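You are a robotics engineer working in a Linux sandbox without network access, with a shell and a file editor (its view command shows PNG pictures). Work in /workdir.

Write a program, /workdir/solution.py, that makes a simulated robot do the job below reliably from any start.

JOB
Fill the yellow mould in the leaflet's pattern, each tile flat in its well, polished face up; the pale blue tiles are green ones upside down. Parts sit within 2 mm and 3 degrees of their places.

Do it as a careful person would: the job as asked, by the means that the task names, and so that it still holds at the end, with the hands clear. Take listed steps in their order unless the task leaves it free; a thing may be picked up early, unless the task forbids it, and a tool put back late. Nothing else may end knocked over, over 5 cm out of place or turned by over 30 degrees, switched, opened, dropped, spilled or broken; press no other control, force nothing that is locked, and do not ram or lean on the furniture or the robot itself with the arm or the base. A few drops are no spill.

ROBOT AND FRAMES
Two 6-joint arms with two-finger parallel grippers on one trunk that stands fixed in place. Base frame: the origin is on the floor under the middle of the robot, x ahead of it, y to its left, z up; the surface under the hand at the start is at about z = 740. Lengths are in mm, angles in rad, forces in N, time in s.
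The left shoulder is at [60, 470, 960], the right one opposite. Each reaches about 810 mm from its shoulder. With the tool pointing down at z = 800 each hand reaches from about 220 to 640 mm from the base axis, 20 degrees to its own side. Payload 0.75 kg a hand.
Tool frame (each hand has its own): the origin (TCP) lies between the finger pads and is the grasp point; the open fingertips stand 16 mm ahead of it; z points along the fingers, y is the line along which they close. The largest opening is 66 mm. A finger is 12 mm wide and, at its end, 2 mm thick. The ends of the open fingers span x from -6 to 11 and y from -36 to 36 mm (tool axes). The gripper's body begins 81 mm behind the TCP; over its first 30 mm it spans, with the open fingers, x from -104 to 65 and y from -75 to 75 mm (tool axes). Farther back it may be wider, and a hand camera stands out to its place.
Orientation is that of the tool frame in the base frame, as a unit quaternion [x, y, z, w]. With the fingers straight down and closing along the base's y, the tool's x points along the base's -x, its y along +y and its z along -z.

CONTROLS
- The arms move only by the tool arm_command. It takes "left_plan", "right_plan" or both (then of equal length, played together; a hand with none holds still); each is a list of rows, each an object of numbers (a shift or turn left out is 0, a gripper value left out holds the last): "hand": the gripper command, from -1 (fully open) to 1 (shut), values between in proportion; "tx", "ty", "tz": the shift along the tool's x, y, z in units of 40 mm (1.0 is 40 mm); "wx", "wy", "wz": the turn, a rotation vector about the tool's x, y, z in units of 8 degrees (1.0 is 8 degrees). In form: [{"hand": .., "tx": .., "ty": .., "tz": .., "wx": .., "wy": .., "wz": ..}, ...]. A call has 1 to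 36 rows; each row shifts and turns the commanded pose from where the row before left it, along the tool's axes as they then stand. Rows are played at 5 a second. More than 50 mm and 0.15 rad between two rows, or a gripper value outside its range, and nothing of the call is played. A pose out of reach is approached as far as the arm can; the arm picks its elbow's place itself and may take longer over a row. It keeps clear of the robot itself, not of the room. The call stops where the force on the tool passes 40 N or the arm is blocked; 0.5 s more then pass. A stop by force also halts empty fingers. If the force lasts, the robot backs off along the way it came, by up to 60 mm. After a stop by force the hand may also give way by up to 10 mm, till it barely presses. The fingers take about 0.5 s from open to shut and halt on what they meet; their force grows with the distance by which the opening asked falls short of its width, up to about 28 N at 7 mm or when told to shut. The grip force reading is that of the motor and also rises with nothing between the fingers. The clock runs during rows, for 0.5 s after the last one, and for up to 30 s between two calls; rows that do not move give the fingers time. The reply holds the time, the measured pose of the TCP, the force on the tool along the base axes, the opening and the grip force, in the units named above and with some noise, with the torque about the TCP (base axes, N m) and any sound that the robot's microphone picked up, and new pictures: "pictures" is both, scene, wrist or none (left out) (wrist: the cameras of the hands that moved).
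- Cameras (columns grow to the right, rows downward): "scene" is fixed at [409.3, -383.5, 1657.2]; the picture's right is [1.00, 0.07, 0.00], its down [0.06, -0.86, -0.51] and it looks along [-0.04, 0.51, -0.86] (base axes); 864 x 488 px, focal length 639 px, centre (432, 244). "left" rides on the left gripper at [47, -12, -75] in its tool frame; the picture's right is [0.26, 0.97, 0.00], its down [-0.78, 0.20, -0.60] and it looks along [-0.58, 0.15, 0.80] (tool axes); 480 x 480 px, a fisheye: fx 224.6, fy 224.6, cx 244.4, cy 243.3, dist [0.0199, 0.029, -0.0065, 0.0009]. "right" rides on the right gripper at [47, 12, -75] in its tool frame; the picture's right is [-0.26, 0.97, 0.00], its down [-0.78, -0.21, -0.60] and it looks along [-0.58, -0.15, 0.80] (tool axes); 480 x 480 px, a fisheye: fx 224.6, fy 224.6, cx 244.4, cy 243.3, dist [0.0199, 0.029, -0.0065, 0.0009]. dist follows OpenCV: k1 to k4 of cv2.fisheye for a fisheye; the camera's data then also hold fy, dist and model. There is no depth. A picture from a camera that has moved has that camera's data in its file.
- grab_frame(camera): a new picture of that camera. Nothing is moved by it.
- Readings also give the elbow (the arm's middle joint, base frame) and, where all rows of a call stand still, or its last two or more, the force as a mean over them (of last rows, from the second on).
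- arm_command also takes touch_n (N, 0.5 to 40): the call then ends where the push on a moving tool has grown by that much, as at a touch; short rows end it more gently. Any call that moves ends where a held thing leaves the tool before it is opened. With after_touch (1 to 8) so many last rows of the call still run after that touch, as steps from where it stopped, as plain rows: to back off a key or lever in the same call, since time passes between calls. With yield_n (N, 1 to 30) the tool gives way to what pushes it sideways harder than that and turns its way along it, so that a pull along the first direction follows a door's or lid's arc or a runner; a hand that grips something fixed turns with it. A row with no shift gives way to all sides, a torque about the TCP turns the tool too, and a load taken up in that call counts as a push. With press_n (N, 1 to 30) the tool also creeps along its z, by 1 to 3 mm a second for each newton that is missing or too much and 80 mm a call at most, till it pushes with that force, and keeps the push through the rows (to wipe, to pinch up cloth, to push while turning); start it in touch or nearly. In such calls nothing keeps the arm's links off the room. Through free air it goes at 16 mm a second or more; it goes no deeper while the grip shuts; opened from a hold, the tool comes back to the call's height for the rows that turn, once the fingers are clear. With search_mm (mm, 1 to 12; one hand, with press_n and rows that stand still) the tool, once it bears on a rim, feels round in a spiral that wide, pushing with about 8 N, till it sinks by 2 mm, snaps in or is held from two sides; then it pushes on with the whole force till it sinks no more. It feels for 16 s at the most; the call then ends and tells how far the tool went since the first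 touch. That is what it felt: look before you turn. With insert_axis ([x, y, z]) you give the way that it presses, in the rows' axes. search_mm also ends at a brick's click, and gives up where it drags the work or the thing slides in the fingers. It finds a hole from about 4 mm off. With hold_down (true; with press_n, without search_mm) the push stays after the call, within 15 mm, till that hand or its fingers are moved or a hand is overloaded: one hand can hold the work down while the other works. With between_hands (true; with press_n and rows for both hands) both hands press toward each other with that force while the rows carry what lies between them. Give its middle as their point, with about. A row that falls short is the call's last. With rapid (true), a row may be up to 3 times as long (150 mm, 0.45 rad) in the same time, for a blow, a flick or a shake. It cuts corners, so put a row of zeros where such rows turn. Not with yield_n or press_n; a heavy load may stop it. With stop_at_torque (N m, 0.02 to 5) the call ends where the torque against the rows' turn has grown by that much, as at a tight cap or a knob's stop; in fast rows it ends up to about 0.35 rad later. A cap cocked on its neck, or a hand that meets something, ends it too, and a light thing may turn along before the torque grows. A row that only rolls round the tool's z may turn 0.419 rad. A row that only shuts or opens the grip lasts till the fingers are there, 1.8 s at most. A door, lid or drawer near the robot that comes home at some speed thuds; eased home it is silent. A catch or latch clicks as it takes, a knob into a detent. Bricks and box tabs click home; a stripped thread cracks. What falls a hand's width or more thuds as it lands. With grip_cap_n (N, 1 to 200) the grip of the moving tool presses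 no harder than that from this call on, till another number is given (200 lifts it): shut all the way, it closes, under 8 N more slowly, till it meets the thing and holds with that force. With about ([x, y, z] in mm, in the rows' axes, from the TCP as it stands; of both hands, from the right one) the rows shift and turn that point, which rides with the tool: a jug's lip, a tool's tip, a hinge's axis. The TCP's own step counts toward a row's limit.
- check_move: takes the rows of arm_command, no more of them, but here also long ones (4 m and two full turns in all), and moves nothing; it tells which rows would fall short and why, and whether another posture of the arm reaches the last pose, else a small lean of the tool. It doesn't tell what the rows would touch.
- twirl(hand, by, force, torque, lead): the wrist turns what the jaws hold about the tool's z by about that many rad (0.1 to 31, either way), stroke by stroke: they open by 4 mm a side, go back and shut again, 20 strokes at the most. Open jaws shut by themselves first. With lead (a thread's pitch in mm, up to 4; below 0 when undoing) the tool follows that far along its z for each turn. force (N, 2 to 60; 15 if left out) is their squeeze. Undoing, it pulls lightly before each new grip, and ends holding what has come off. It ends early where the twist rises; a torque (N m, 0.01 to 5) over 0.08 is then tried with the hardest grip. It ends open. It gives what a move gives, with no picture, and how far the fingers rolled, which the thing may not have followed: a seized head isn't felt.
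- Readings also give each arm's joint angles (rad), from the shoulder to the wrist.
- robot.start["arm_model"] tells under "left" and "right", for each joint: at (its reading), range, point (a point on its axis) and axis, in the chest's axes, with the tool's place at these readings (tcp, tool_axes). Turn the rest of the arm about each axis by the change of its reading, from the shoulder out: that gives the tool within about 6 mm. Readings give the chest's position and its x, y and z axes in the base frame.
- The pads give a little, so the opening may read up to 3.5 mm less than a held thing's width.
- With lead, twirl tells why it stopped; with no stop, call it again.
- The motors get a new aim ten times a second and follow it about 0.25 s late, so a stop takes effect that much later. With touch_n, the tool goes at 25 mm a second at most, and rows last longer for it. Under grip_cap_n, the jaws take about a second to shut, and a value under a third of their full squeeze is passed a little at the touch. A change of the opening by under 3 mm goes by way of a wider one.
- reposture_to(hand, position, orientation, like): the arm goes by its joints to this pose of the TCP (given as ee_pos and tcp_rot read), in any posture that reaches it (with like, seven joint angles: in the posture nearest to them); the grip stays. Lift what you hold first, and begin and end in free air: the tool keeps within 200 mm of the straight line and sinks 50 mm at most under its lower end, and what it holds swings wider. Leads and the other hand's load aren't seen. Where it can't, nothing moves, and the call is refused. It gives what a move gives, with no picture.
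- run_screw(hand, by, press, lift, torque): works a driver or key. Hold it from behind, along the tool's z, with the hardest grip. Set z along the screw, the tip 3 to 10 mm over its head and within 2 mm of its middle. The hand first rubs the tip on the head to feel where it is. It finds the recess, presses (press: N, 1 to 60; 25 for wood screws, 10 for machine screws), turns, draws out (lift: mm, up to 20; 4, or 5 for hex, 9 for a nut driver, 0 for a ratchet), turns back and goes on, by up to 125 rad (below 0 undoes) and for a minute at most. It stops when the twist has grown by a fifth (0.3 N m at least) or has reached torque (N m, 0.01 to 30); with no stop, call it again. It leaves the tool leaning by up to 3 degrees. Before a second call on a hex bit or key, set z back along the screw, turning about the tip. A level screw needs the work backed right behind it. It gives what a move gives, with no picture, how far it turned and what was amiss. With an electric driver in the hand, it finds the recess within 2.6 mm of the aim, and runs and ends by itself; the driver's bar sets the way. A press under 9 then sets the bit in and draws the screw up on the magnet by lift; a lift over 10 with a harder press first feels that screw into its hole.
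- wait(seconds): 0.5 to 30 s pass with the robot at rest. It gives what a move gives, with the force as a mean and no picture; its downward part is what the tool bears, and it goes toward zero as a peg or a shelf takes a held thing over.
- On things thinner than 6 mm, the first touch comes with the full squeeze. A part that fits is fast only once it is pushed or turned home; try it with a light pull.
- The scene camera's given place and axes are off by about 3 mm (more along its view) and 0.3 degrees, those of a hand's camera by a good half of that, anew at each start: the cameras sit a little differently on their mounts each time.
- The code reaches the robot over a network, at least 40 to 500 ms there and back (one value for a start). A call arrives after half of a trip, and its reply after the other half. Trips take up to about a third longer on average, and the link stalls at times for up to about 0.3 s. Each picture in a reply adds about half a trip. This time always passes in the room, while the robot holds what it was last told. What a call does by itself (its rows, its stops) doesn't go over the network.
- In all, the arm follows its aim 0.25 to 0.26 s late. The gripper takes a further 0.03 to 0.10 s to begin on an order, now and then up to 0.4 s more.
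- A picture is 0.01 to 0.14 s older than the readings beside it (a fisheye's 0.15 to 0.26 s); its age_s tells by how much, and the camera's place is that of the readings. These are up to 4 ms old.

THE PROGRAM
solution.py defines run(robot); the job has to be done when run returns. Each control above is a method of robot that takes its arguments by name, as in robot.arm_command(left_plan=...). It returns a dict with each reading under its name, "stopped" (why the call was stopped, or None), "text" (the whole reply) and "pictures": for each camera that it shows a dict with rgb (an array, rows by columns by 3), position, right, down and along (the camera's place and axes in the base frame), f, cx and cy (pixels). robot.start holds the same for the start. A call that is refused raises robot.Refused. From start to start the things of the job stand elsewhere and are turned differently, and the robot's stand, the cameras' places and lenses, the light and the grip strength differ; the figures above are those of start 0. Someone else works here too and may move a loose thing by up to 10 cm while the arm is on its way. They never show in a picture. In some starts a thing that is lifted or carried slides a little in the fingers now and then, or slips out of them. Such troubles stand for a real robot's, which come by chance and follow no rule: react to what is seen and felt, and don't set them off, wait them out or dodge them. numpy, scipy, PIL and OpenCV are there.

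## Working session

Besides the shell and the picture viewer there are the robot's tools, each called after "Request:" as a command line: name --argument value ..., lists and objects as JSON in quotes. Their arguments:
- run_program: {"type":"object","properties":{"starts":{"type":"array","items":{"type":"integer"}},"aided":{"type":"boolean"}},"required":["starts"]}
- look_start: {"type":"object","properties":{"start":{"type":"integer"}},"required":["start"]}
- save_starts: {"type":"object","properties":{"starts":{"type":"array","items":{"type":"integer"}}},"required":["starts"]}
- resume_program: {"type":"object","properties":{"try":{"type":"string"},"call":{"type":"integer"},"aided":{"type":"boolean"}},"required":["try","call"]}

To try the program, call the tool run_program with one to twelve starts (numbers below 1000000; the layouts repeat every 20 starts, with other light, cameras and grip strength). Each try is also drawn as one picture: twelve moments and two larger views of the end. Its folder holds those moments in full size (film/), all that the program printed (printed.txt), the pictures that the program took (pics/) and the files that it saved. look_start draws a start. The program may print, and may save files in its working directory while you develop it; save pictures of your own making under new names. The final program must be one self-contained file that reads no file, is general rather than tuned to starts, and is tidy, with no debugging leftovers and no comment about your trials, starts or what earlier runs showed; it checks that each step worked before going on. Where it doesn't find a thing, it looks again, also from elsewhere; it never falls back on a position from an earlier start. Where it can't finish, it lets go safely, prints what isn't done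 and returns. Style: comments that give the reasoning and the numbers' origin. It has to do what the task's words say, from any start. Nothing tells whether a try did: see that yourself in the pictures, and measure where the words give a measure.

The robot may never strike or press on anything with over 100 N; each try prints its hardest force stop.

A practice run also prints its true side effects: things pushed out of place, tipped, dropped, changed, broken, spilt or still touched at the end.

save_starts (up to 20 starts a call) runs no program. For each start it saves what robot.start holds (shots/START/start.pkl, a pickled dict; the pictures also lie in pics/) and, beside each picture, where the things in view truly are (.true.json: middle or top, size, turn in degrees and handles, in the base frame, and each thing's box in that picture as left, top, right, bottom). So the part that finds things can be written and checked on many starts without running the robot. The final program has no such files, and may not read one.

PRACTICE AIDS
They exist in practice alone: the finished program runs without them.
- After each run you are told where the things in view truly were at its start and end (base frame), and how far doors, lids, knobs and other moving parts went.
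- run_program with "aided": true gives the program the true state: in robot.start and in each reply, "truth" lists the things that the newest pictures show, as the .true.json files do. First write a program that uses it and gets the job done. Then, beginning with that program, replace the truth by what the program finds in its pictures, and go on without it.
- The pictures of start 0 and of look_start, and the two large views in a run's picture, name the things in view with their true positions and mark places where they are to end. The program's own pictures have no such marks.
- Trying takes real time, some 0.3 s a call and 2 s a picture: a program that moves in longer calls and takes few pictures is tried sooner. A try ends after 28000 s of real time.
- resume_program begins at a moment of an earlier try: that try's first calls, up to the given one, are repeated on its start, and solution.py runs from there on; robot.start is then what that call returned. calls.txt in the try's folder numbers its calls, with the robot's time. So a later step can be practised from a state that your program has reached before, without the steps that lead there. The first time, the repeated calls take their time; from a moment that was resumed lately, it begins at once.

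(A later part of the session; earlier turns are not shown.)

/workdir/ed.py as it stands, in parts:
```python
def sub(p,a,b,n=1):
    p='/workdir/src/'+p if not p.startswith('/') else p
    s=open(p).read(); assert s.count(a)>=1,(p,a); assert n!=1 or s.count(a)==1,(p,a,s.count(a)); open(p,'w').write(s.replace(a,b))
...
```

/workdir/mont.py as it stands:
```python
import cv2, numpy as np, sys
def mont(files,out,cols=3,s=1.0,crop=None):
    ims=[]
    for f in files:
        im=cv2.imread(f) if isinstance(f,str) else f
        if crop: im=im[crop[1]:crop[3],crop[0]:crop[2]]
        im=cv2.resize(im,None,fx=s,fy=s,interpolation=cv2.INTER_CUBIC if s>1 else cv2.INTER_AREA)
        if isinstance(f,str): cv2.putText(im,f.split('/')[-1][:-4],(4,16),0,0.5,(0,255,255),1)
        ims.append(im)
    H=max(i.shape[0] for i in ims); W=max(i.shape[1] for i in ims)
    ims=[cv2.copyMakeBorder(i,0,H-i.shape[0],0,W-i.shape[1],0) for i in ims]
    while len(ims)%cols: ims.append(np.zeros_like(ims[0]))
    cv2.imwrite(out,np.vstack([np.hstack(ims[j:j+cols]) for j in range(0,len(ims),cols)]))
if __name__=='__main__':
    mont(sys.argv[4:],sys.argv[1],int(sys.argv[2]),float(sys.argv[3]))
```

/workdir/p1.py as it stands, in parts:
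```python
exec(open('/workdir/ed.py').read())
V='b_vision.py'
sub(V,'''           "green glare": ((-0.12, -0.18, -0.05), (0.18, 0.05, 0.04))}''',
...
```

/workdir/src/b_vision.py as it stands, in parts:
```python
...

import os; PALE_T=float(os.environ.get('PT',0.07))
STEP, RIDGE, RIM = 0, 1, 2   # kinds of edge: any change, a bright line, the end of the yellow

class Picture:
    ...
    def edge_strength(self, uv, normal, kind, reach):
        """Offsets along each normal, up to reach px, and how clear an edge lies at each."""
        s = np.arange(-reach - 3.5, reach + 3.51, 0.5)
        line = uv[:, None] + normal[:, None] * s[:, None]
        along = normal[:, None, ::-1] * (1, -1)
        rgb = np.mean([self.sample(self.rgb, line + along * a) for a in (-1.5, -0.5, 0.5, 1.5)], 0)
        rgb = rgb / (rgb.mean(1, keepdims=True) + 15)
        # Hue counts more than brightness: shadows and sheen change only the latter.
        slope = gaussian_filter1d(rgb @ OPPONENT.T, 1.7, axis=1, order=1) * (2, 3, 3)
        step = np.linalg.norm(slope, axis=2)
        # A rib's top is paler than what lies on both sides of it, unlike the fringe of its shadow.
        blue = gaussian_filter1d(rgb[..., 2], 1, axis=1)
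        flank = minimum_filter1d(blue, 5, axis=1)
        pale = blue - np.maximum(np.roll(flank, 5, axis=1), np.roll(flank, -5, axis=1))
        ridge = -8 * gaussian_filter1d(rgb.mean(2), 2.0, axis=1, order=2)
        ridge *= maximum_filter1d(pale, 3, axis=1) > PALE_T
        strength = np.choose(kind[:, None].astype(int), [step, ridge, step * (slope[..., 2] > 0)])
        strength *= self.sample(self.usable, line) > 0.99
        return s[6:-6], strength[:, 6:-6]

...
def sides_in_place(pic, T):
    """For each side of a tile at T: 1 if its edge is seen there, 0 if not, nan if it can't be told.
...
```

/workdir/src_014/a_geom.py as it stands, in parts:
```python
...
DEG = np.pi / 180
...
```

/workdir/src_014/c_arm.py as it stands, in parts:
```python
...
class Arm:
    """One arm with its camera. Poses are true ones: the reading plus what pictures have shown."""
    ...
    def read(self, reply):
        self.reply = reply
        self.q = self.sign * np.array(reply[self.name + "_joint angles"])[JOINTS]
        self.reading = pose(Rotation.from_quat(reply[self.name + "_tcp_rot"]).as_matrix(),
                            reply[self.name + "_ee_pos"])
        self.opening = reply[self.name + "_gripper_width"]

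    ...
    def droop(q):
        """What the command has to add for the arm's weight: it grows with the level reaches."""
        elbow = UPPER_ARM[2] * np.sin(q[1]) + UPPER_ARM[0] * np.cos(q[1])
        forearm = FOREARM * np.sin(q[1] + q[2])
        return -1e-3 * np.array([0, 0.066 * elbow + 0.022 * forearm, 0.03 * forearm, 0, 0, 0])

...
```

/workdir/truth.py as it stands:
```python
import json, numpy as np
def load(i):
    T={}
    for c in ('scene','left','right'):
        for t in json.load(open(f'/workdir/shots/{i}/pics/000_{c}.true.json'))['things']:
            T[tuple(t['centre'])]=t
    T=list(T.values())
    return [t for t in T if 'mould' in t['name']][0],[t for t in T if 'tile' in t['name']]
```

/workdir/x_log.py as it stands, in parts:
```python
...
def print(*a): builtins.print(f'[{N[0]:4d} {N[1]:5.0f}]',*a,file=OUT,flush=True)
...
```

```bash
cd /workdir && cat src/e_job.py; cat x_log.py; cat e7.py; cat ed.py; cat build.py
```

```text
# ---------------------------------------------------------------- handling the tiles

GRIP_DEPTH = 4.5    # of the fingertips below a tile's top: they don't fit between seated tiles
HOVER = 30.0        # above a tile, for the picture that the grasp is aimed by
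PICK_OPENING = 62.0
LEANS = sorted(np.arange(-40, 36, 5) * DEG, key=abs)   # a leaning hand reaches farther

# A well has 0.75 mm of play, about what the arm scatters by. So the tile goes in tilted, with
# its lowest corner toward the wells that are still empty: that corner dips into the well well
# clear of its walls and is then pushed up to them, and the tile drops flat when it is let go.
LOW = np.array([-1.0, 1.0])
LOW_CORNER = np.r_[24 * LOW, -4.0]
TILT = turn(*np.cross(UP, unit(np.r_[LOW, 0])) * 9 * DEG)
SEATED = 1.6          # a well's play, and as much again for what a picture can be off
EASY_REACH = 600.0    # from the shoulder, for a hand that needn't lean
MAX_SETBACKS = 8      # for one well


def grasp_pose(T, side, lean, above=0.0):
    """The tool's pose for gripping a tile at T; a leaning fingertip has one corner lower."""
    depth = GRIP_DEPTH - 2.5 * abs(np.sin(lean)) - above
    return (T @ shift(0, 0, 4 - depth) @ turn(0, 0, side * np.pi / 2) @ DOWN
            @ turn(0, lean, 0) @ shift(*-TIP))


def entry(mould, well, sideways, height):
    """The tilted tile with its low corner so far toward the well's corner, and over the ribs."""
    corner = np.r_[LOW * (24 + np.asarray(sideways)), RIB_TOP + height - WELL_FLOOR - 4]
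    return placed(mould, well) @ shift(*corner) @ TILT @ shift(*-LOW_CORNER)


def best_quarter(arm, T, hold, above):
    """(effort, turn): the easiest of the four turns in which a tile so held can come to T."""
    turns = [turn(0, 0, k * np.pi / 2) for k in range(4)]
    return min(((arm.effort(T @ Q @ hold, raised(T @ Q @ hold, above)), Q) for Q in turns),
               key=lambda option: option[0])


class Job(Bench):
    def __init__(self, robot):
        super().__init__(robot)
        self.pattern, self.near_edge = {}, 0.0
        # What has been tried for the present well, so that the next try goes another way.
        self.failures, self.handovers = [], Counter()

    def failed_near(self, G, angle=np.pi):
        return sum(distance(G, F) < 20 and abs(wrap(yaw_of(G) - yaw_of(F), np.pi)) < angle
                   for F in self.failures)

    def obstacles(self, P, ignore):
        """The height of what the map has at these points."""
        height = np.full(len(P), TABLE)
        seated = [Thing("green", placed(self.mould, well)) for well in self.mould.filled]
        for thing in self.racks + [self.mould] + seated + self.loose:
            if thing is not ignore:
                height = np.maximum(height, (thing.outside(P) < 1) * thing.corners()[:, 2].max())
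        return height

    def best_side(self, arm, T, lean, tile=None):
        """(effort, side) of the easiest grasp at T; of a tile, one where the fingers have room."""
        tips = TIP + [(x, y, 0) for x in (-TIP_HALF, TIP_HALF) for y in (-34, -27, 27, 34)]
        options = []
        for side in range(4):
            G = grasp_pose(T, side, lean)
            effort = arm.effort(G, grasp_pose(T, side, lean, HOVER))
            if tile and effort < np.inf:
                P = apply(G, tips)
                effort += 8 * max(0, (self.obstacles(P, tile) - P[:, 2]).max())
                effort += 10 * self.failed_near(G, 45 * DEG)
            options.append((effort, side))
        return min(options)

    def best_lean(self, arm, *places):
        """(cost, lean) of the least lean with which the arm can hold a tile at all these poses."""
        for lean in LEANS:
            effort = 0
            for T in places:
                effort += self.best_side(arm, T, lean)[0]
                if effort == np.inf:
                    break
            else:
                return (lean / DEG) ** 2 / 25 + effort, lean
        return np.inf, 0

    def grip(self, arm, tile, side, lean):
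        """From over the tile, guides the open fingers down beside it and shuts them."""
        self.sight(arm, tile, 30)
        for attempt in range(6):
            miss = inv(grasp_pose(tile.T, side, lean)) @ arm.pose
            along, across, high = turn(0, lean, 0)[:3, :3] @ (apply(miss, TIP) - TIP)
            turned = np.linalg.norm(rotvec(miss[:3, :3])) / DEG
            slack = max(1, attempt / 2)    # a finger may have come to rest on something
            if abs(high) < slack and abs(across) < 2.5 and abs(along) < 3.5 and turned < 2 * slack:
                break
            if np.hypot(along, across) > 12 or turned > 8:
                if arm.posture(grasp_pose(tile.T, side, lean)) is None:
                    raise Trouble("the tile isn't where it can be gripped so")
                arm.step(grasp_pose(tile.T, side, lean, HOVER))
                self.sight(arm, tile, 15)
            else:
                arm.settle(grasp_pose(tile.T, side, lean), (2, 2, 0.7, 1.5), tile.T[:3, :3])
                self.sight(arm, tile)
        else:
            raise Trouble("the fingers don't get to the tile")
        arm.play([arm.aim], SHUT, still=0)
        if not 44 < arm.opening < 50:
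            raise Trouble("the grip missed the tile")
        # Shutting centres the tile between the fingers and squares it with them.
        grasp = inv(arm.pose) @ tile.T
        across = max(itertools.chain(grasp[:3, :2].T, -grasp[:3, :2].T), key=lambda axis: axis[1])
        normal = grasp[:3, 2]
        arm.grasp = pose(rot(normal * (np.cross(across, (0, 1, 0)) @ normal)) @ grasp[:3, :3],
                         grasp[:3, 3] * (1, 0, 1))
        arm.held = tile

    def pick(self, arm, tile, lean):
        side = self.best_side(arm, tile.T, lean, tile)[1]
        self.failures.append(grasp_pose(tile.T, side, lean))   # unless it ends in the well
        self.go(arm, grasp_pose(tile.T, side, lean, HOVER), grip_for(PICK_OPENING))
        self.grip(arm, tile, side, lean)
        self.loose.remove(tile)
        tile.level = None
        arm.step(raised(arm.pose, 25))

    def let_go(self, arm, away):
        arm.held = None
        arm.play([arm.aim], grip_for(PICK_OPENING - 3), still=1)
        arm.step(shift(*away) @ arm.pose)

    def carry(self, arm, T, above):
        """Brings the tile over the pose T, turned by the quarter turns that suit the arm best."""
        arm.grasp = arm.grasp @ inv(best_quarter(arm, T, inv(arm.grasp), above)[1])
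        self.go(arm, raised(T @ inv(arm.grasp), above))

    def insert(self, arm, well):
        tile, mould = arm.held, self.mould

        def move(sideways, height, within, tries=3):
            goal = entry(mould, well, sideways, height) @ inv(arm.grasp)
            if arm.stretch(goal) > MAX_STRETCH + 25:
                raise Trouble("the well is out of reach")
            arm.settle(goal, within, mould.T[:3, :3], tries)

        def state(reach=0):
            """Where the low corner is, as entry counts it, and by what angle the tile is askew."""
            self.sight(arm, mould, reach)
            T = inv(placed(mould, well)) @ tile.T
            corner = apply(T, LOW_CORNER)
            return (corner[:2] * LOW - 24, corner[2] + WELL_FLOOR + 4 - RIB_TOP,
                    abs(yaw_of(T @ inv(TILT))) / DEG)

        self.carry(arm, entry(mould, well, -2, 0), 22)
        if np.linalg.norm(state(30)[0]) > 15:
            move(-2, 22, (3, 3, 3, 2))
            state(10)
        for _ in range(8):
            move(-2.3, 3.5, (1.5, 1.5, 1.8, 0.6))
            sideways, height, askew = state()
            if abs(sideways + 2.3).max() > 2.0 or height > 7 or askew > 1.0:
                continue
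            move(-2.0, -2.0, (9, 9, 1.0, 9))
            move(2.0, -2.7, (1.1, 1.1, 1.2, 9))
            sideways, height, askew = state()
            if abs(sideways - 0.6).max() < 1.8 and height < -1.0 and askew < 1.6:
                break
            arm.step(raised(arm.pose, 3.5 - height))
        else:
            raise Trouble("the tile doesn't go into its well")
        self.let_go(arm, 25 * UP)
        self.seat(arm, tile, well)

    def misfit(self, arm, tile, well):
        """By how many mm the tile's corners appear off their places in the well, along x and y.

        An edge that rests on a rib stands out and is raised. Seen from across the tile, both make
        it appear farther out; so the camera looks from the side of the low corner, which is in.
        """
        mould, T = self.mould, arm.pose
        side = np.sign(mould.T[:3, :2] @ LOW @ T[:3, 1])
        ray, eye = T[:3, :3] @ (-0.05, -0.3 * side, 1), apply(T, arm.mount[:3, 3])
        spot = apply(placed(mould, well), 4 * UP)
        arm.step(arm.drawn_in(shift(*spot - eye + ray * (eye - spot)[2] / ray[2]) @ T, -5))
        mould.filled[well], tile.in_well = tile, True
        try:
            pic = self.sight(arm, mould, 10)
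        finally:
            del mould.filled[well]
        off = np.full(2, np.inf)
        for reaches in ((4, 2.5, 1.5, 1.5), (14, 9, 5, 3, 2, 1.5)):
            tile.T = placed(mould, well)
            if quality(fit(pic, tile, doubts(3, 0, 0, 3), [], reaches), 2) > 0.45:
                corners = np.array([(x, y, 0) for x in (-24, 24) for y in (-24, 24)])
                off = abs(apply(inv(placed(mould, well)) @ tile.T, corners) - corners).max(0)[:2]
                break
        tile.T = placed(mould, well)
        return off if face_share(pic, tile, ["mould"]) < 0.15 else None

    def straddle(self, well, axis, height):
        """Lowers open fingers to this height on both sides of a well. Returns the arm that did."""
        def goal(side, lean, above=0.0):
            lowest = WELL_FLOOR + 8 - GRIP_DEPTH - (TIP_HALF - 2.5) * abs(np.sin(lean))
            return grasp_pose(placed(self.mould, well), side, lean, height - lowest + above)

        cost, arm, side, lean = min(
            ((arm.effort(goal(side, lean), goal(side, lean, 25)) + 8 * abs(lean) + (arm is self.right),
              arm, side, lean) for arm in self.arms for side in (1 - axis, 3 - axis) for lean in LEANS),
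            key=lambda option: option[0])
        if cost == np.inf:
            raise Trouble("the well is out of reach")
        self.go(arm, goal(side, lean, 25), OPEN)
        self.sight(arm, self.mould, 30)
        for above in (8, 0, 0, 0, 0):
            arm.settle(goal(side, lean, above), (1, 1, 0.6, 0.7), np.eye(3))
            self.sight(arm, self.mould)
            miss = difference(arm.pose, goal(side, lean))
            if np.all(abs(miss) < doubts(1.3, 0.7, 0.8, 0.8)):
                break
        if np.any(abs(miss) > doubts(3, 2, 2, 2)):
            raise Trouble("the fingers don't get to the well")
        return arm

    def seat(self, arm, tile, well):
        """Checks that the tile lies in its well, and nudges it in if it doesn't.

        The fingers close just above the seated tiles: they push what stands out toward the
        well's middle, and pass over it once it has dropped.
        """
        off = self.misfit(arm, tile, well)
        first = 0 if off is None else int(np.argmax(off))
        for nudge in range(first, first + 4):
            if off is None or off.max() < SEATED:
                break
            arm = self.straddle(well, nudge % 2, WELL_FLOOR + 8 + 1.2)
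            arm.play([arm.aim], grip_for(45))
            self.let_go(arm, 25 * UP)
            off = self.misfit(arm, tile, well)
        if off is None or 2 * SEATED < off.max() < np.inf:
            raise Trouble("the tile doesn't lie in its well")
        self.mould.filled[well] = tile
        self.failures, self.handovers = [], Counter()

    def draw_near(self):
        """Slides the mould toward the robot if its empty wells are too far for a steady hand."""
        mould = self.mould
        wells = np.array([placed(mould, well)[:2, 3] for well in self.empty_wells()])
        corners = mould.corners()[[0, 2, 6, 4], :2]
        rim = np.vstack([np.linspace(a, b, 12) for a, b in zip(corners, np.roll(corners, 1, 0))])

        def farthest(way):      # the tile's tilt suits the left arm
            return np.min([np.linalg.norm(wells + way - arm.shoulder[:2], axis=1)
                           + 35 * (arm is self.right) for arm in self.arms], axis=0).max()

        def room(way):
            P = np.vstack([rim + share * way for share in (0.3, 0.6, 1)])
            return min([thing.outside(P).min() for thing in self.racks + self.loose]
                       + [P[:, 0].min() - self.near_edge + 35])

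        stay = np.zeros(2)
        if farthest(stay) < EASY_REACH + 45 or any((0, j) in mould.filled for j in range(4)):
            return
        ways = [np.array(way) for way in itertools.product(range(-150, 1, 10), range(-80, 121, 10))]
        way = min([stay] + [way for way in ways if room(way) > 18],
                  key=lambda way: max(farthest(way), EASY_REACH) + 0.1 * np.linalg.norm(way))
        if farthest(way) > farthest(stay) - 20:
            return
        arm = self.straddle((0, 2), 1, WELL_FLOOR + 1.3)
        arm.play([arm.aim], grip_for(PITCH - 2.5))      # a light grip on the ribs beside that well
        start, steps = arm.pose, int(np.linalg.norm(way) / 25) + 1
        for share in np.linspace(0, 1, steps + 1)[1:]:
            arm.step(shift(*share * way, 0) @ start)
        mould.T = shift(*way, 0) @ mould.T
        self.let_go(arm, 25 * UP)
        self.sight(arm, mould, 60, self.view(arm, *mould.T[:2, 3]))

    def relay_spot(self, arm, hold):
        """A free place where this arm can put a tile down and the other one can take it."""
        other, things = self.other(arm), self.racks + [self.mould]
        spots = [rack.T @ shift(x, y, RAIL_TOP + 4 - rack.T[2, 3]) for rack in self.racks
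                 for x, y in SLOTS]
        for x, y in itertools.product(np.arange(self.near_edge + 40, 520, 20), range(-200, 201, 20)):
            if all(thing.outside((x, y)) > 65 for thing in things):
                yaw = np.arctan2(y - other.shoulder[1], x - other.shoulder[0])
                spots.append(flat(x, y, TABLE + 4, wrap(yaw, np.pi / 2)))
        spots = [T for T in spots if all(distance(T, tile.T) > 70 for tile in self.loose)]
        spots.sort(key=lambda T: max(np.linalg.norm(T[:2, 3] - other.shoulder[:2]),
                                     np.linalg.norm(T[:2, 3] - arm.shoulder[:2]) - 60))
        return next((T for T in spots if best_quarter(arm, T, hold, 110)[0] < np.inf), None)

    def set_down(self, arm):
        tile, spot = arm.held, self.relay_spot(arm, inv(arm.grasp))
        if spot is None:
            raise Trouble("there is no free place for the tile")
        beside = min(self.racks + [self.mould], key=lambda thing: thing.outside(spot[:3, 3]))
        place = inv(beside.T) @ spot
        self.carry(arm, spot, 110)
        with suppress(Trouble):     # a tile that can't be measured has to be put down all the same
            self.sight(arm, beside, 20)
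        spot = beside.T @ place
        arm.step(raised(spot, 15) @ inv(arm.grasp))
        arm.settle(raised(spot, 0.3) @ inv(arm.grasp), (3, 3, 1, 2), np.eye(3))
        self.let_go(arm, 30 * UP)
        tile.T, tile.level = spot, spot[2, 3]
        self.loose.append(tile)

    def hand_over(self, giver, target):
        """Turns the held tile over: the other hand takes it from below, across the first grip."""
        tile, taker = giver.held, self.other(giver)
        lean = self.best_lean(taker, target)[1]
        over = turn(np.pi, 0, 0)
        facing = shift(400, 0, 910) @ turn(-giver.side * np.pi / 2, 0, 0)
        across = int(abs(giver.grasp[1, 1]) > 0.7)
        options = []
        for roll, side in itertools.product(np.arange(8) * np.pi / 4, (across, across + 2)):
            T = facing @ turn(0, 0, roll)
            G = grasp_pose(T @ over, side, lean)
            effort = giver.effort(T @ inv(giver.grasp)) + taker.effort(G, shift(0, 60 * taker.side, 0) @ G)
            effort += 3 * G[0, 0]      # a camera that looks toward the wall sees the tile best
            options.append((effort + 2 * self.handovers[roll, side], roll, side))
        effort, roll, side = min(options)
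        if effort == np.inf:
            raise Trouble("the tile can't be handed over")
        self.handovers[roll, side] += 1
        self.park(taker)
        self.parked.clear()
        giver.travel(facing @ turn(0, 0, roll) @ inv(giver.grasp), 910)
        self.look(giver)
        turned = Thing("shaded", tile.T @ over)
        turned.level = None
        taker.travel(grasp_pose(turned.T, side, lean, 110), 910, grip_for(66))
        taker.step(grasp_pose(turned.T, side, lean, HOVER + 10))
        self.grip(taker, turned, side, lean)
        self.let_go(giver, 60 * tile.T[:3, 2])
        taker.step(shift(*60 * turned.T[:3, 2]) @ taker.pose)
        turned.colour = "blue"     # until it is seen to be green
        self.carry(taker, target, 60)
        self.look(taker)
        if turned.colour == "blue":       # tipped a little, it no longer mirrors the lamp
            taker.step(taker.pose @ turn(0.3, 0, 0))
            self.look(taker)

    def fetch(self, well, colour):
        """Picks up the tile that is the easiest to bring here. Tells if the other arm is needed."""
        target = entry(self.mould, well, 0, 0)
        options = []
        for tile, arm in itertools.product(self.loose, self.arms):
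            # A tile that has dropped is in the way, and may lie on another one.
            extra = 25 * self.failed_near(tile.T) + 8 * (arm is self.right) - 100 * (tile.level is None)
            if tile.colour == colour:
                cost, lean = self.best_lean(arm, tile.T, target)
                options.append((cost + extra, False, arm, tile, lean))
            if tile.colour in (colour, "blue") and (colour == "green" or tile.colour == colour):
                cost, lean = self.best_lean(arm, tile.T)
                cost += 45 + self.best_lean(self.other(arm), target)[0] / 2
                options.append((cost + extra, tile.colour == colour, arm, tile, lean))
        cost, relay, arm, tile, lean = min(options, key=lambda option: option[0], default=[np.inf] * 5)
        if cost == np.inf:
            raise Trouble(f"no {colour} tile can be brought to the next well")
        if relay:
            lean = next((lean for lean in LEANS if self.best_side(arm, tile.T, lean)[0] < np.inf and
                         self.relay_spot(arm, grasp_pose(np.eye(4), 0, lean)) is not None), lean)
        print(well, colour, tile.colour, relay, arm.name, round(lean / DEG))
        self.pick(arm, tile, lean)
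        return relay

    def fill(self, well):
        """Makes the next move toward filling this well."""
        colour, relay = self.pattern[well], False
        if not any(arm.held for arm in self.arms):
            home = placed(self.mould, well)
            for tile in self.loose:
                if (tile.colour == colour and distance(tile.T, home) < 7 and not self.failed_near(home)
                        and abs(wrap(yaw_of(tile.T) - yaw_of(home), np.pi / 2)) < 8 * DEG):
                    self.failures.append(home)
                    self.loose.remove(tile)
                    return self.seat(self.straddle(well, 0, RIB_TOP + 30), tile, well)
            self.draw_near()
            relay = self.fetch(well, colour)
        arm = self.left if self.left.held else self.right
        target = entry(self.mould, well, 0, 0)
        depth = 4 - apply(inv(arm.grasp), TIP)[2]      # deeper fingertips would land on the ribs
        if arm.held.colour == "blue":
            self.hand_over(arm, target)
        elif (arm.held.colour == colour and not relay and depth < 6.7
              and best_quarter(arm, target, inv(arm.grasp), 22)[0] < np.inf):
            self.insert(arm, well)
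        else:
            self.set_down(arm)

    def back_off(self):
        for arm in self.arms:
            if not 44 < arm.opening < 50:
                arm.held = None
            if not arm.held:
                arm.play([arm.aim], OPEN)
            if arm not in self.parked:
                arm.step(arm.pose @ shift(0, 0, -30))

    def recover(self, keep):
        """Looks at things afresh. A tile stays in the hand if it may, and if it can be measured."""
        self.back_off()
        for arm in self.arms:
            if arm.held:
                with suppress(Trouble):
                    self.sight(arm, self.mould, 60, self.view(arm, *self.mould.T[:2, 3]))
                    if keep:
                        return
                self.set_down(arm)
        self.survey()

    def check_all(self):
        """A last look at the whole mould: a well that shows another colour counts as empty."""
        pic = self.sight(self.left, self.mould, 60, self.view(self.left, *self.mould.T[:2, 3]))
        for well, tile in list(self.mould.filled.items()):
            tile.T = placed(self.mould, well)
            wrong = [name for name in ("mould", "red", "green") if name != tile.colour]
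            if face_share(pic, tile, wrong) > 0.5:
                del self.mould.filled[well]
                raise Trouble("a well doesn't show its tile")

    def work(self):
        self.first_map()
        self.near_edge = min(thing.corners()[:, 0].min() for thing in self.racks + [self.mould])
        self.pattern = self.read_pattern()
        moves, setbacks, unsure = Counter(), Counter(), True
        while True:
            well = next(iter(self.empty_wells()), None)
            moves[well] += 1
            try:
                if unsure:
                    self.recover(keep=setbacks[well] % 2 == 1)
                    unsure = False
                if well is None:
                    return self.check_all()
                if moves[well] > 2 * MAX_SETBACKS:
                    raise Trouble("the tile doesn't get to its well")
                self.fill(well)
            except (Trouble, self.robot.Refused) as trouble:
                print("trouble:", trouble)
                setbacks[well] += 1
                unsure = True
                if setbacks[well] > MAX_SETBACKS:
                    raise

    def withdraw(self):
        """Leaves the hands empty and clear of the work."""
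        with suppress(Trouble, self.robot.Refused):
            self.back_off()
        for arm in sorted(self.arms, key=lambda arm: not arm.held):
            with suppress(Trouble, self.robot.Refused):
                if arm.held:
                    self.set_down(arm)
            with suppress(Trouble, self.robot.Refused):
                self.park(arm)


def run(robot):
    job = Job(robot)
    try:
        job.work()
    except (Trouble, robot.Refused) as trouble:
        empty = job.empty_wells() if job.mould else WELLS
        places = ", ".join(f"{4 - i}/{4 - j}" for i, j in empty)
        print(f"Not done: {trouble}. Wells still to fill (row/column from the far left): {places}")
    job.withdraw()


# ---- development log
import pickle, time, traceback, builtins
np.set_printoptions(precision=1, suppress=True, linewidth=170, floatmode='fixed')
LOG=[]; OUT=open('log.txt','w'); N=[0,0.0]
def print(*a): builtins.print(f'[{N[0]:4d} {N[1]:5.0f}]',*a,file=OUT,flush=True)
def fmt(d): return f"{d[:3]} {d[3:]/DEG}"
class Proxy:
    def __init__(s,r): s._r=r; s.start=r.start; s.Refused=r.Refused
    def __getattr__(s,k):
        def f(**kw):
            r=getattr(s._r,k)(**kw); N[0]+=1; N[1]=r.get('t',N[1])
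            if r.get('stopped'): print('STOPPED',r['stopped'])
            return r
        return f
def patch(cls,name):
    def deco(g):
        old=getattr(cls,name); setattr(cls,name,lambda *a,**k:g(old,*a,**k))
    return deco
@patch(Arm,'look')
def _(old,arm):
    pic=old(arm); pic.n=N[0]; pic.arm=arm.name
    LOG.append(dict(k='look',n=N[0],arm=arm.name,q=arm.q,reading=arm.reading,cam=pic.T,mount=arm.mount,opening=arm.opening,table=arm.table,grasp=arm.grasp if arm.held else None)); return pic
@patch(Arm,'play')
def _(old,arm,aims,*a,**k):
    q,aim=arm.q,arm.aim
    try: return old(arm,aims,*a,**k)
    finally: LOG.append(dict(k='play',n=N[0],arm=arm.name,q0=q,aim0=aim,q=arm.q,aim=arm.aim,steps=len(aims),bias=arm.bias.copy(),force=arm.reply[arm.name+'_ft_force'],opening=arm.opening,grip=arm.reply[arm.name+'_grasp_force']))
@patch(Arm,'step')
def _(old,arm,T,*a):
    p=arm.pose; want=arm.joints_for(T,arm.q); old(arm,T,*a); LOG[-1].update(want=want,goal=T,pose=arm.pose,pose0=p)
    print('      step',(T[:3,3]-p[:3,3]),'miss',fmt(difference(arm.pose,T)),'F',np.array(arm.reply[arm.name+'_ft_force']))
@patch(Bench,'match')
def _(old,self,pic,thing,doubt,reach=0):
    b=thing.T; r=old(self,pic,thing,doubt,reach)
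    LOG.append(dict(k='match',n=getattr(pic,'n',0),cam=pic.T,table=pic.table,colour=thing.colour,before=b,after=thing.T,doubt=doubt,reach=reach,score=r,filled=list(thing.filled),in_well=thing.in_well,
        held=any(a.held is thing for a in self.arms),loose=[t.T for t in self.loose if t is not thing]))
    if not getattr(self,'quiet',0): print('    match',thing.colour,'held' if LOG[-1]['held'] else 'well' if thing.in_well else '',reach,f'{r:.2f}',fmt(difference(thing.T,b)))
    return r
@patch(Bench,'scan')
def _(old,self,*a):
    self.quiet=1; r=old(self,*a); self.quiet=0; print('  scan',[(t.colour[0],round(float(s),2),int(t.T[0,3]),int(t.T[1,3])) for s,t in r]); return r
@patch(Bench,'sight')
def _(old,self,arm,thing,*a):
    r=old(self,arm,thing,*a)
    if arm.held and thing is self.mould and getattr(self,'cur',None):
        T=inv(placed(thing,self.cur))@arm.held.T; c=apply(T,LOW_CORNER)
        print('   state',c[:2]*LOW-24,f'h {c[2]+WELL_FLOOR+4-RIB_TOP:.1f}',rotvec((T@inv(TILT))[:3,:3])/DEG,f'depth {4-apply(inv(arm.grasp),TIP)[2]:.1f}')
    return r
for _n in ('fetch','pick','insert','set_down','hand_over','let_go','survey','recover','grip','straddle','check_all','withdraw'):
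    def _f(old,self,*a,_n=_n,**k):
        print(' ',_n)
        if _n=='insert': self.cur=a[1]
        if _n=='set_down': self.cur=None
        r=old(self,*a,**k)
        if _n=='survey': print('  loose',len(self.loose),[(t.colour[0],int(t.T[0,3]),int(t.T[1,3]),t.level) for t in self.loose])
        if _n=='grip': print('  gripped',a[0].opening,f'depth {4-apply(inv(a[0].grasp),TIP)[2]:.1f}')
        return r
    patch(Job,_n)(_f)
@patch(Bench,'check_held')
def _(old,self,arm,pic):
    b=arm.pose@arm.grasp; t=arm.held
    LOG.append(dict(k='match',n=pic.n,cam=pic.T,table=pic.table,colour=t.colour,before=b,after=b,doubt=doubts(.1,.1,.1,.1),reach=0,score=0,filled=[],in_well=False,held=True,loose=[])); e=LOG[-1]
    old(self,arm,pic); e['after']=t.T
@patch(Job,'misfit')
def _(old,self,arm,tile,well):
    r=old(self,arm,tile,well); print('  misfit',r); LOG.append(dict(k='misfit',n=N[0],well=well,off=r,colour=tile.colour,T=tile.T,mould=self.mould.T)); return r
@patch(Job,'draw_near')
def _(old,self):
    T=self.mould.T; old(self)
    if distance(T,self.mould.T)>1: print('  drawn',fmt(difference(self.mould.T,T)))
class Enough(Exception): pass
_run=run
def run(robot):
    try: _run(Proxy(robot))
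    except Enough: pass
    except Exception: print(traceback.format_exc()); builtins.print('CRASH',traceback.format_exc()[-300:])
    finally: pickle.dump(LOG,open('log.pkl','wb'))


# test: tiles released off their wells on purpose
OFFS=[(2.2,0,0),(0,-2.2,0),(-2.2,0,0),(0,2.2,0),(1,-1,4),(0,0,0),(4,-4,0),(1.6,-1.6,0)]
@patch(Job,'let_go')
def _(old,self,arm,away):
    if getattr(self,'cur',None) and arm.held and getattr(self,'ins',0):
        self.ins=0
        k=len(self.mould.filled); x,y,w=OFFS[k]
        if x or y or w:
            arm.step(raised(arm.pose,7))
            G=placed(self.mould,self.cur)@flat(x,y,6.0,w*DEG)@inv(arm.grasp)
            for _ in range(2):
                arm.settle(G,(0.5,0.5,1,0.6),np.eye(3),5); self.sight(arm,self.mould)
            T=inv(placed(self.mould,self.cur))@arm.held.T
            print('TEST release at',T[:3,3],yaw_of(T)/DEG)
    return old(self,arm,away)
@patch(Job,'insert')
def _(old,self,arm,well):
    p=self.robot.start['left_ee_pos']
    if any(abs(p[0]-x)<1.5 and abs(p[1]-y)<1.5 for x,y in [(327, 134), (350, 45)]):
        if len(self.mould.filled)>=len(OFFS): raise Enough
        self.ins=1
    return old(self,arm,well)
@patch(Job,'recover')
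def _(old,self,**k):
    self.rec=getattr(self,'rec',0)+1
    if self.rec>9: raise Enough
    return old(self,**k)
def sub(p,a,b,n=1):
    p='/workdir/src/'+p if not p.startswith('/') else p
    s=open(p).read(); assert s.count(a)>=1,(p,a); assert n!=1 or s.count(a)==1,(p,a,s.count(a)); open(p,'w').write(s.replace(a,b))
def between(p,a,b,new):
    p='/workdir/src/'+p if not p.startswith('/') else p
    s=open(p).read(); i=s.index(a); j=s.index(b,i+1) if b else len(s); open(p,'w').write(s[:i]+new+s[j:])
import sys,glob
parts=sorted(glob.glob('src/[a-y]_*.py'))+sys.argv[1:]
open('solution.py','w').write(''.join(open(p).read() for p in parts))
```

```bash
cd /workdir && cat t47.py; cat t48.py | head -60; cat sm.py; cat lg.sh; cat sq.py; ls
```

```text
__name__='x'
exec(open('/workdir/t43.py').read())
class B(Bench):
    def __init__(s): s.loose=[]
b=B(); ims=[]; o=''
for r,e,d in pickle.load(open('hand.pkl','rb')):
    p=mk(d); t=Thing('shaded',e['before']); t0=time.time()
    s=b.match(p,t,e['doubt'],40 if e['reach'] else 0)
    o+=f" {r[-3:]}:{e['n']}/{e['reach']} {e['score']:.2f}>{s:.2f}"+(str(difference(t.T,e['after'])[:3].round(1)) if abs(difference(t.T,e['after'])[:3]).max()>1 else '')
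    if e['reach']: im=crop(p,t,2,70,None,1.8); cv2.putText(im,f"{r[-2:]}:{e['n']} {s:.2f}",(5,20),0,0.6,(0,255,255),2); ims.append(im)
print(o); mont(ims,'v/a.png',7,1)
BAD=[0,2,3,7,8,10,13,14,15,16,26,31,37,41,100,101,103,104,107,109,110,113,114,116,117]
print([(i,i in BAD) for i,(a,n,e,p,f) in enumerate(D) if (np.nanmin(sides_in_place(p,e['T']))==0)!=(i in BAD)])
# old (magenta) against new (cyan) mould fit
exec(open('/workdir/rv.py').read())
class B(Bench):
    def __init__(s): pass
b=B(); ims=[]
for a in sys.argv[1:]:
    r,n=a.split(':'); n=int(n); d,L=getlog(r.replace('/','_start')+'/' if 0 else r.replace('/','_start')) if 0 else (None,None)
    d='/workdir/runs/'+r.replace('/','_start'); L=pickle.load(open(d+'/log.pkl','rb'))
    p=picof(d,L,n); es=[e for e in L if e['k']=='match' and e['n']==n]
    h=[e for e in es if e['held']]; e=[e for e in es if e['colour']=='mould'][0]; p.T=e['cam']
    if h: p.hide(thingof(h[-1]))
    t=thingof(e,'before'); b.loose=[Thing('red',T) for T in e['loose']]
    s=b.match(p,t,e['doubt'],e['reach']); o=thingof(e)
    im=overlay(p,[],2)
    for th,c in ((o,(255,0,255)),(t,(255,255,0))):
        r_=outline(th,apply(inv(th.T),p.T[:3,3])); P=apply(th.T,r_[:,:3]); k=~hidden(P,p.T[:3,3],[placed(th,w) for w in th.filled])&(unit(p.T[:3,3]-P)[:,2]>0.5)
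        for u in p.pixels(P[k]): cv2.circle(im,tuple(int(((a+.5)*2-.5)*16) for a in u),16,c,-1,cv2.LINE_AA,4)
    cv2.putText(im,f"{a} {e['score']:.2f}>{s:.2f}",(5,20),0,0.7,(255,255,255),2); ims.append(im[:640])
    print(a,e['reach'],fit(p,t,e['doubt']*.01,e['loose'],(1.5,)),fit(p,o,e['doubt']*.01,e['loose'],(1.5,)))
mont(ims,'v/a.png',2,1)
import sys,re,glob
# compact summary: one line per tile, with everything unusual
d=sorted(glob.glob('/workdir/runs/'+sys.argv[1]+'*') if sys.argv[1][-1]!='/' else ['/workdir/runs/'+sys.argv[1]])[0]; a=int(sys.argv[2]) if len(sys.argv)>2 else 0; b=int(sys.argv[3]) if len(sys.argv)>3 else 1e9
out=''
for l in open(d+'/log.txt'):
    m=re.match(r'\[ *(\d+) +(\d+)\] *(.*)',l)
    if not m: out+='\n'+l.strip()[:150]; continue
    n,t,s=int(m[1]),m[2],re.sub(r' +',' ',m[3]).replace('[ ','[')
    if not a<=n<=b: continue
    if re.match(r'\(\d',s): out+=f'\n{n} {t}s {s.replace(" False","").replace(" True"," RELAY")}:'
    elif s.startswith('gripped'): out+=' g'+s.split()[-1]
    elif s.startswith('state'):
        v=re.findall(r'-?\d+\.\d',s); out+=f' <{v[0]},{v[1]},{v[2]}|{v[5]}>' if abs(float(v[2]))<10 else ' .'
    elif s.startswith('match'):
        v=re.findall(r'-?\d+\.\d+',s)
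        if ' well ' in s: out+=f' W{v[0]}[{",".join(v[1:6])}]'
        elif ' held ' in s: out+=f' H{n}:{v[0]}[{",".join(v[1:7])}]'
        elif float(v[0])<0.7 or max(abs(float(x)) for x in v[1:4])>7: out+=f' !{n}{s[5:].split("]")[0]}]'
    elif s.startswith(('step','scan','fetch','pick','grip','insert','let_go')): pass
    elif s.startswith('misfit'): out+=' M'+s[7:].replace(' ',',')
    elif s.startswith('loose'): out+=' '+s.split(' [')[0]
    else: out+=f' #{n} {s[:70]}'
print(out)
#!/bin/bash
# lg.sh run from to : compact log
awk -v a=${2:-0} -v b=${3:-99999} '{n=substr($0,2,4)+0; if (substr($0,1,1)!="[" || (n>=a && n<=b)) print}' runs/$1/log.txt | sed -E 's/ +/ /g; s/\[ /[/g; s/ F \[.*//; s/-0\.0/0/g; s/ 0\.0/ 0/g' | cut -c1-${4:-170}
import sys,re,subprocess,glob
# only what was unusual
for r in sys.argv[1:]:
  for d in sorted(glob.glob('/workdir/runs/'+r+('*' if 'start' not in r else ''))):
    o=subprocess.run(['python3','/workdir/sm.py',d.split('/')[-1]+'/'],capture_output=True,text=True).stdout
    ls=[re.sub(r' H\d+:\S*| #\d+ (recover|check_all|withdraw)| loose 16','',l) for l in o.split('\n') if l.strip()]
    print('==',d.split('/')[-1],len(ls)-1,'picks, until',ls[-1].split()[1] if len(ls)>1 else '')
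    for l in ls:
        l=re.sub(r'STOPPED stopped in row \d+ \(\w+ hand\): (.{22}).*?(?= #\d+ trouble)',r'STOP \1',l); l=re.sub(r' #\d+ trouble: stopped in row[^#]*',' ',l)
        l=re.sub(r'(green|red|cream) \1 ',r'\1 ',l)
        if re.search(r'STOP|trouble|straddle|drawn|Trace|Error|Not done',l) or l.count('<')>4: print(l[:520])
base.py
build.py
dev.py
e1.py
e2.py
e3.py
e4.py
e5.py
e6.py
e7.py
e8.py
ed.py
hand.pkl
kin0.py
lg.sh
mont.py
moulds.pkl
o1.txt
o2.txt
p1.py
pics
pl.py
racks.pkl
runs
rv.py
seats.pkl
shots
sm.py
solution.py
sq.py
src
src_012
src_014
start0
t1.py
t10.py
t11.py
t12.py
t13.py
t14.py
t15.py
t16.py
t17.py
t18.py
t19.py
t2.py
t20.py
t21.py
t22.py
t23.py
t24.py
t25.py
t26.py
t27.py
t28.py
t29.py
t3.py
t30.py
t31.py
t32.py
t33.py
t34.py
t35.py
t36.py
t37.py
t38.py
t39.py
t4.py
t40.py
t41.py
t42.py
t43.py
t44.py
t45.py
t46.py
t47.py
t48.py
t49.py
t5.py
t50.py
t51.py
t52.py
t53.py
t6.py
t7.py
t8.py
t9.py
truth.py
v
vis0.py
vs.py
x_log.py
```

```bash
cd /workdir && python3 - <<'E'
exec(open('/workdir/ed.py').read())
sub('b_vision.py',"import os; PALE_T=float(os.environ.get('PT',0.07))\n","")
sub('b_vision.py',"> PALE_T","> 0.055")
E
cat t43.py; cat rv.py
```

```text
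exec(open('/workdir/rv.py').read())
np.set_printoptions(precision=1, suppress=True, linewidth=200, floatmode='fixed')
def mk(d):
    p=Picture.__new__(Picture); p.__dict__.update(d); p.rgb=d['rgb'].astype(np.float32); p.usable=d['usable'].astype(np.float32); p.smooth=cv2.GaussianBlur(p.rgb,(0,0),0.7); return p
D=[(a,n,e,mk(d),f) for a,n,e,d,f in pickle.load(open('seats.pkl','rb'))]
def rect(p,T,k=3):
    g=np.arange(-33,33,1/k)+0.5/k
    x,y=np.broadcast_arrays(-g[:,None],-g)
    uv=p.pixels(apply(T,np.stack([x,y,0*x+3.7],-1)))
    im=p.sample(p.rgb,uv)*(0.5+0.5*p.sample(p.usable,uv)[...,None])
    return np.clip(255*(im/255)**0.7,0,255).astype(np.uint8)[...,::-1].copy()
if __name__=='__main__':
    ims=[]
    for i,(a,n,e,p,f) in enumerate(D):
        im=rect(p,e['T'])
        for s in (27,171):
            for t in (0,99,190):
                cv2.line(im,(s,t),(s,t+8),(255,255,0)); cv2.line(im,(t,s),(t+8,s),(255,255,0))
        off=e['off']; cv2.putText(im,f"{i} {a}:{n}",(45,90),0,0.45,(255,255,0),1); cv2.putText(im,'None' if off is None else f"{off[0]:.1f} {off[1]:.1f}",(45,110),0,0.45,(255,255,0),1)
        ims.append(im)
    mont(ims[:60],'v/a.png',10,1); mont(ims[60:],'v/b.png',10,1)
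# replay helpers
exec(open('/workdir/dev.py').read())
def getlog(run):
    d=sorted(glob.glob(f'/workdir/runs/{run}*'))[0]; return d,pickle.load(open(d+'/log.pkl','rb'))
def picof(d,LOG,n):
    e=[e for e in LOG if e['k']=='look' and e['n']==n][0]
    k=[x['n'] for x in LOG if x['k']=='look'].index(n)
    fs=[f for f in sorted(glob.glob(d+'/pics/*.png'),key=lambda f:int(f.split('/')[-1].split('_')[0])) if '/000_' not in f and 'scene' not in f]
    p=loadpic(fs[k]); p.T=e['cam']; p.table=e['table']; p.hide_gripper(e['mount'],e['opening']); p.e=e
    return p
def thingof(e,key='after'):
    t=Thing(e['colour'],e[key]); t.filled={w:None for w in e['filled']}; return t
def show(d,LOG,n,s=2,key='after'):
    p=picof(d,LOG,n); ms=[e for e in LOG if e['k']=='match' and e['n']==n]
    im=None
    for e in ms:
        p.T=e['cam']
        o=overlay(p,[thingof(e,key)],s,e['loose'] if e['colour'] in('mould','rack') else [])
        if im is None: im=o
        else:
            base=overlay(p,[],s); m=(o!=base).any(2); im[m]=o[m]
    return im if im is not None else overlay(p,[],s)
def zoom(d,LOG,n,z=4,r=90,which=0,key='after',gain=1.0,raw=False):
    p=picof(d,LOG,n); ms=[e for e in LOG if e['k']=='match' and e['n']==n]; e=ms[which]; p.T=e['cam']
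    t=thingof(e,key); ts=[] if raw else [t]+[thingof(x) for x in ms if x['colour'] in('mould',)][-1:]
    im=crop(p,t,z,r,ts,gain); cv2.putText(im,str(n),(5,20),0,0.7,(255,255,255),2); return im
```

```bash
cd /workdir && cat dev.py | head -40; cat > t54.py <<'E'
__name__='x'
exec(open('/workdir/t43.py').read())
BAD=[0,2,3,7,8,10,13,14,15,16,26,31,37,41,100,101,103,104,107,109,110,113,114,116,117]
from collections import Counter
C=Counter()
for i,(a,n,e,p,f) in enumerate(D):
    s=sides_in_place(p,e['T']); C[(i in BAD,''.join('.' if np.isnan(x) else str(int(x)) for x in s))]+=1
for k in sorted(C): print(k,C[k])
E
python3 t54.py
```

```text
import pickle, json, glob, sys, time
for f in sorted(glob.glob('/workdir/src/[a-y]_*.py')): exec(compile(open(f).read(),f,'exec'))
np.set_printoptions(precision=2, suppress=True, linewidth=170)
from mont import mont
from truth import load
def start(i): return pickle.load(open(f'/workdir/shots/{i}/start.pkl','rb'))
def loadpic(f):
    d=json.load(open(f[:-4]+'.json')); d['rgb']=cv2.imread(f)[...,::-1].copy(); return Picture(d)

def overlay(pic,things,s=2,tiles=()):
    im=pic.rgb[...,::-1]*(0.6+0.4*pic.usable[...,None]); im=cv2.resize(im.astype(np.uint8),None,fx=s,fy=s,interpolation=cv2.INTER_CUBIC)
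    for t in things:
        r=outline(t,apply(inv(t.T),pic.T[:3,3])); P=apply(t.T,r[:,:3]); k=~hidden(P,pic.T[:3,3],[x for x in tiles if x is not t])
        for u in pic.pixels(P[k]): cv2.circle(im,tuple(int(((a+.5)*s-.5)*16) for a in u),10,(255,255,0),-1,cv2.LINE_AA,4)
    return im
def logpic(e,s=0):
    p=Picture(start(s)['pictures'][e['arm']]); p.rgb=e['rgb'].astype(np.float32); p.T=e['cam']; p.table=e['table']; p.hide_gripper(e['mount'],e['opening']); return p
def crop(pic,thing,z=4,r=85,things=None,gain=1.0,tiles=()):
    u=pic.pixels(thing.T[:3,3]); im=overlay(pic,things if things is not None else [thing],z,tiles)
    im=cv2.copyMakeBorder(im,r*z,r*z,r*z,r*z,0); x,y=(np.clip(u,0,479)*z).astype(int)
    return np.clip(im[y:y+2*r*z,x:x+2*r*z]*float(gain),0,255).astype(np.uint8)
(False, '0..1') 1
(False, '1..1') 19
(False, '1.00') 2
(False, '1.01') 3
(False, '1.11') 23
(False, '10.1') 1
(False, '11..') 1
(False, '11.1') 44
(True, '0...') 1
(True, '0.10') 10
(True, '00.1') 1
(True, '01.0') 6
(True, '01.1') 1
(True, '1.01') 1
(True, '1.10') 2
(True, '10..') 1
(True, '11.0') 2
```

```bash
cd /workdir && cat > t55.py <<'E'
exec(open('/workdir/rv.py').read())
np.set_printoptions(precision=0, suppress=True, linewidth=200, floatmode='fixed')
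for d in sorted(glob.glob('runs/'+sys.argv[1]+'_*')):
    try: L=pickle.load(open(d+'/log.pkl','rb'))
    except Exception: continue
    last={}
    k=0
    for e in L:
        if e['k']!='play': continue
        r=e['aim']-Arm.droop(e['q'])-e['q']
        if abs(r).max()>0.05 and k<7:
            k+=1
            print(d[5:],e['n'],e['arm'],e['steps'],'res',r*1e3,'q',e['q']/DEG,'moved',(e['q']-e['q0'])*1e3,'asked',(e['aim']-e['aim0'])*1e3)
E
python3 t55.py 014
```

```text
014_start17 377 left 15 res [ -5.  37. -63.   4.  32. -14.] q [-67.  56.  52.  -0.  72. -89.] moved [-1058.  1238. -1515.    -3.   288. -1457.] asked [-1053.  1259. -1570.    -2.   313. -1449.]
014_start17 568 right 1 res [ 22.  52. -33.   7.  10.   9.] q [ 68.  67.  36.  -9.  82. -25.] moved [  0.   9. -20.   0.  14.   5.] asked [ 15.  18. -49.   3.  22.   6.]
014_start17 569 right 1 res [ 22.  51. -39.   9.   9.   7.] q [ 69.  67.  36.  -9.  82. -25.] moved [ 2.  1. -1. -2.  4.  2.] asked [ 3.  0. -7.  1.  3.  1.]
014_start17 592 right 1 res [ 15.  52. -48.   2.  14.  -8.] q [ 67.  63.  42.  -6.  76. -29.] moved [ 0. -2.  2.  0.  0.  0.] asked [ 0. -0.  0. -1.  3.  0.]
014_start17 593 right 1 res [ 28.  53. -53.   8.  12.  -0.] q [ 67.  64.  41.  -6.  77. -29.] moved [  2.  11. -19.  -6.  16.   3.] asked [ 15.  13. -23.  -0.  15.  11.]
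014_start17 599 right 1 res [  4.   7. -52.   3.  17.  -2.] q [ 69.  62.  39.  -5.  81. -30.] moved [ 30. -30. -13.   9.  61.  -7.] asked [ 13. -51. -29.   2.  61.  -4.]
014_start17 661 right 20 res [  26.   76.   -1.   15.  -74. -111.] q [ 63.  20. 114.   8.  46. -90.] moved [  546.   445.   -58.    68.  -367. -2080.] asked [  551.   528.   -72.    82.  -426. -2212.]
014_start18 332 left 1 res [ -1.  28. -81. -10. 102.  29.] q [-52.  43.  78.   4.  56.  45.] moved [-27. -72.  80.   2. -44. -25.] asked [  1. -80. -25.  -3.  64.   9.]
014_start18 334 left 16 res [  16.   44. -100.   -7.  104.   33.] q [-51.   9. 103.   2.  67. -54.] moved [   21.  -593.   427.   -30.   189. -1741.] asked [   38.  -568.   407.   -27.   192. -1737.]
014_start18 336 left 7 res [-37.  11. -96.  44. 122. -40.] q [ -6. -14. 143.  -1.  50.  -7.] moved [ 798. -412.  700.  -47. -292.  827.] asked [ 745. -436.  705.    4. -274.  754.]
014_start18 340 left 4 res [ -44.   54. -132.   45.  118.  -40.] q [ -4. -10. 128.   1.  62.  -7.] moved [  24.   75. -263.   29.  194.    3.] asked [  17.  116. -299.   30.  190.    3.]
014_start18 342 left 5 res [-20.  -1. -88.  56. 124. -37.] q [  3.  19. 123.   0.  36.   8.] moved [ 116.  517.  -75.  -10. -440.  253.] asked [ 139.  454.  -29.    1. -435.  256.]
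014_start18 344 left 1 res [-20.  -2. -88.  58. 127. -37.] q [  3.  19. 123.   0.  36.   8.] moved [ 0.  1.  0. -2. -3.  0.] asked [0. 0. 0. 0. 0. 0.]
014_start18 345 left 1 res [-26. -14. -78.  68. 118. -61.] q [  3.  15. 125.  -2.  36.  10.] moved [  5. -78.  35. -43.   0.  34.] asked [ -1. -89.  45. -33.  -9.  10.]
014_start2 367 right 19 res [-453.  -41. -191.  347.  949.  292.] q [ 34. -13. 150. -20.  -0.  -8.] moved [  61. -905.  733.  785. 1311.  107.] asked [-388. -909.  527. 1133. 2271.  407.]
014_start2 384 right 15 res [-411.   43. -406.  -86. 1140. 1178.] q [ 61.  10. 149.   6. -27. -39.] moved [ 487.  405.  -21.  443. -462. -541.] asked [ 529.  483. -233.   10. -271.  345.]
014_start2 387 right 1 res [-411.   43. -401.  -80. 1125. 1182.] q [ 61.  10. 149.   5. -26. -39.] moved [ 0.  0. -5. -6. 15. -4.] asked [0. 0. 0. 0. 0. 0.]
014_start2 388 right 1 res [  -9. -138.   54.   10.   91.   -4.] q [ 61.  10. 149.   5. -26. -39.] moved [ 0.  0.  0. -2.  0.  0.] asked [  402.  -181.   455.    88. -1034. -1186.]
014_start2 389 right 11 res [-809. -146. -163.  -16.  986.  602.] q [ 53.  -8. 148.   0.  -1. -25.] moved [-148. -313.   -9.  -88.  440.  252.] asked [-949. -317. -229. -114. 1335.  858.]
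014_start2 393 right 11 res [ -548.   259. -1139.   -49.  1736.  1469.] q [ 69.   0. 153.   2. -27. -44.] moved [ 271.  140.   94.   35. -449. -325.] asked [ 533.  543. -881.    2.  301.  541.]
014_start2 396 right 1 res [ -555.   258. -1141.   -58.  1739.  1474.] q [ 69.   0. 153.   3. -27. -44.] moved [ 7.  1.  2.  9. -3. -5.] asked [0. 0. 0. 0. 0. 0.]
014_start3 340 left 11 res [ -4.  35. -51.  -5.  20.   4.] q [-2. 54. 51. -1. 64.  3.] moved [ 768.  217. -503. -142.  428.   82.] asked [ 767.  224. -520. -143.  433.   93.]
014_start3 437 left 15 res [  1.  38. -58.  -7.  26.   3.] q [-47.  58.  48.  -1.  69.   5.] moved [ -688.  1285. -1579.    -7.   223.   164.] asked [ -706.  1297. -1642.    -6.   261.   153.]
014_start7 35 left 1 res [  6.  35. -53.  -1.  23.   3.] q [-45.  70.  27.   2.  82.  53.] moved [   4.  226. -469.    2.  394.    4.] asked [  11.  278. -524.    3.  413.    8.]
014_start7 37 left 1 res [  1.  35. -60.  -1.  36.  -1.] q [-45.  71.  26.   2.  82.  53.] moved [ 0.  0.  9.  0. -7.  0.] asked [ 0.  5. -6.  0.  5.  0.]
014_start7 38 left 1 res [  1.  40. -60.  -1.  31.  -0.] q [-45.  71.  26.   2.  83.  53.] moved [ 0.  0.  0.  0. 12.  0.] asked [0. 5. 0. 0. 7. 0.]
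014_start7 39 left 1 res [  1.  35. -59.  -3.  33.  -0.] q [-45.  71.  26.   2.  83.  53.] moved [0. 9. 0. 2. 2. 0.] asked [0. 4. 1. 0. 3. 0.]
014_start7 41 left 1 res [  -0.   70. -118.    1.   63.   -1.] q [-45.  70.  28.   2.  82.  52.] moved [  0. -18.  33.   1. -16.  -4.] asked [ -1.  17. -26.   5.  15.  -5.]
014_start7 42 left 1 res [  -1.   70. -114.    1.   61.    6.] q [-45.  70.  28.   2.  82.  52.] moved [ 0.  2. -4.  0.  3.  0.] asked [-0.  2. -0.  1.  0.  7.]
014_start7 43 left 1 res [  -1.   70. -114.   -0.   60.    7.] q [-45.  70.  28.   2.  82.  52.] moved [0. 0. 0. 2. 0. 0.] asked [-0. -0.  0.  1. -0.  1.]
```

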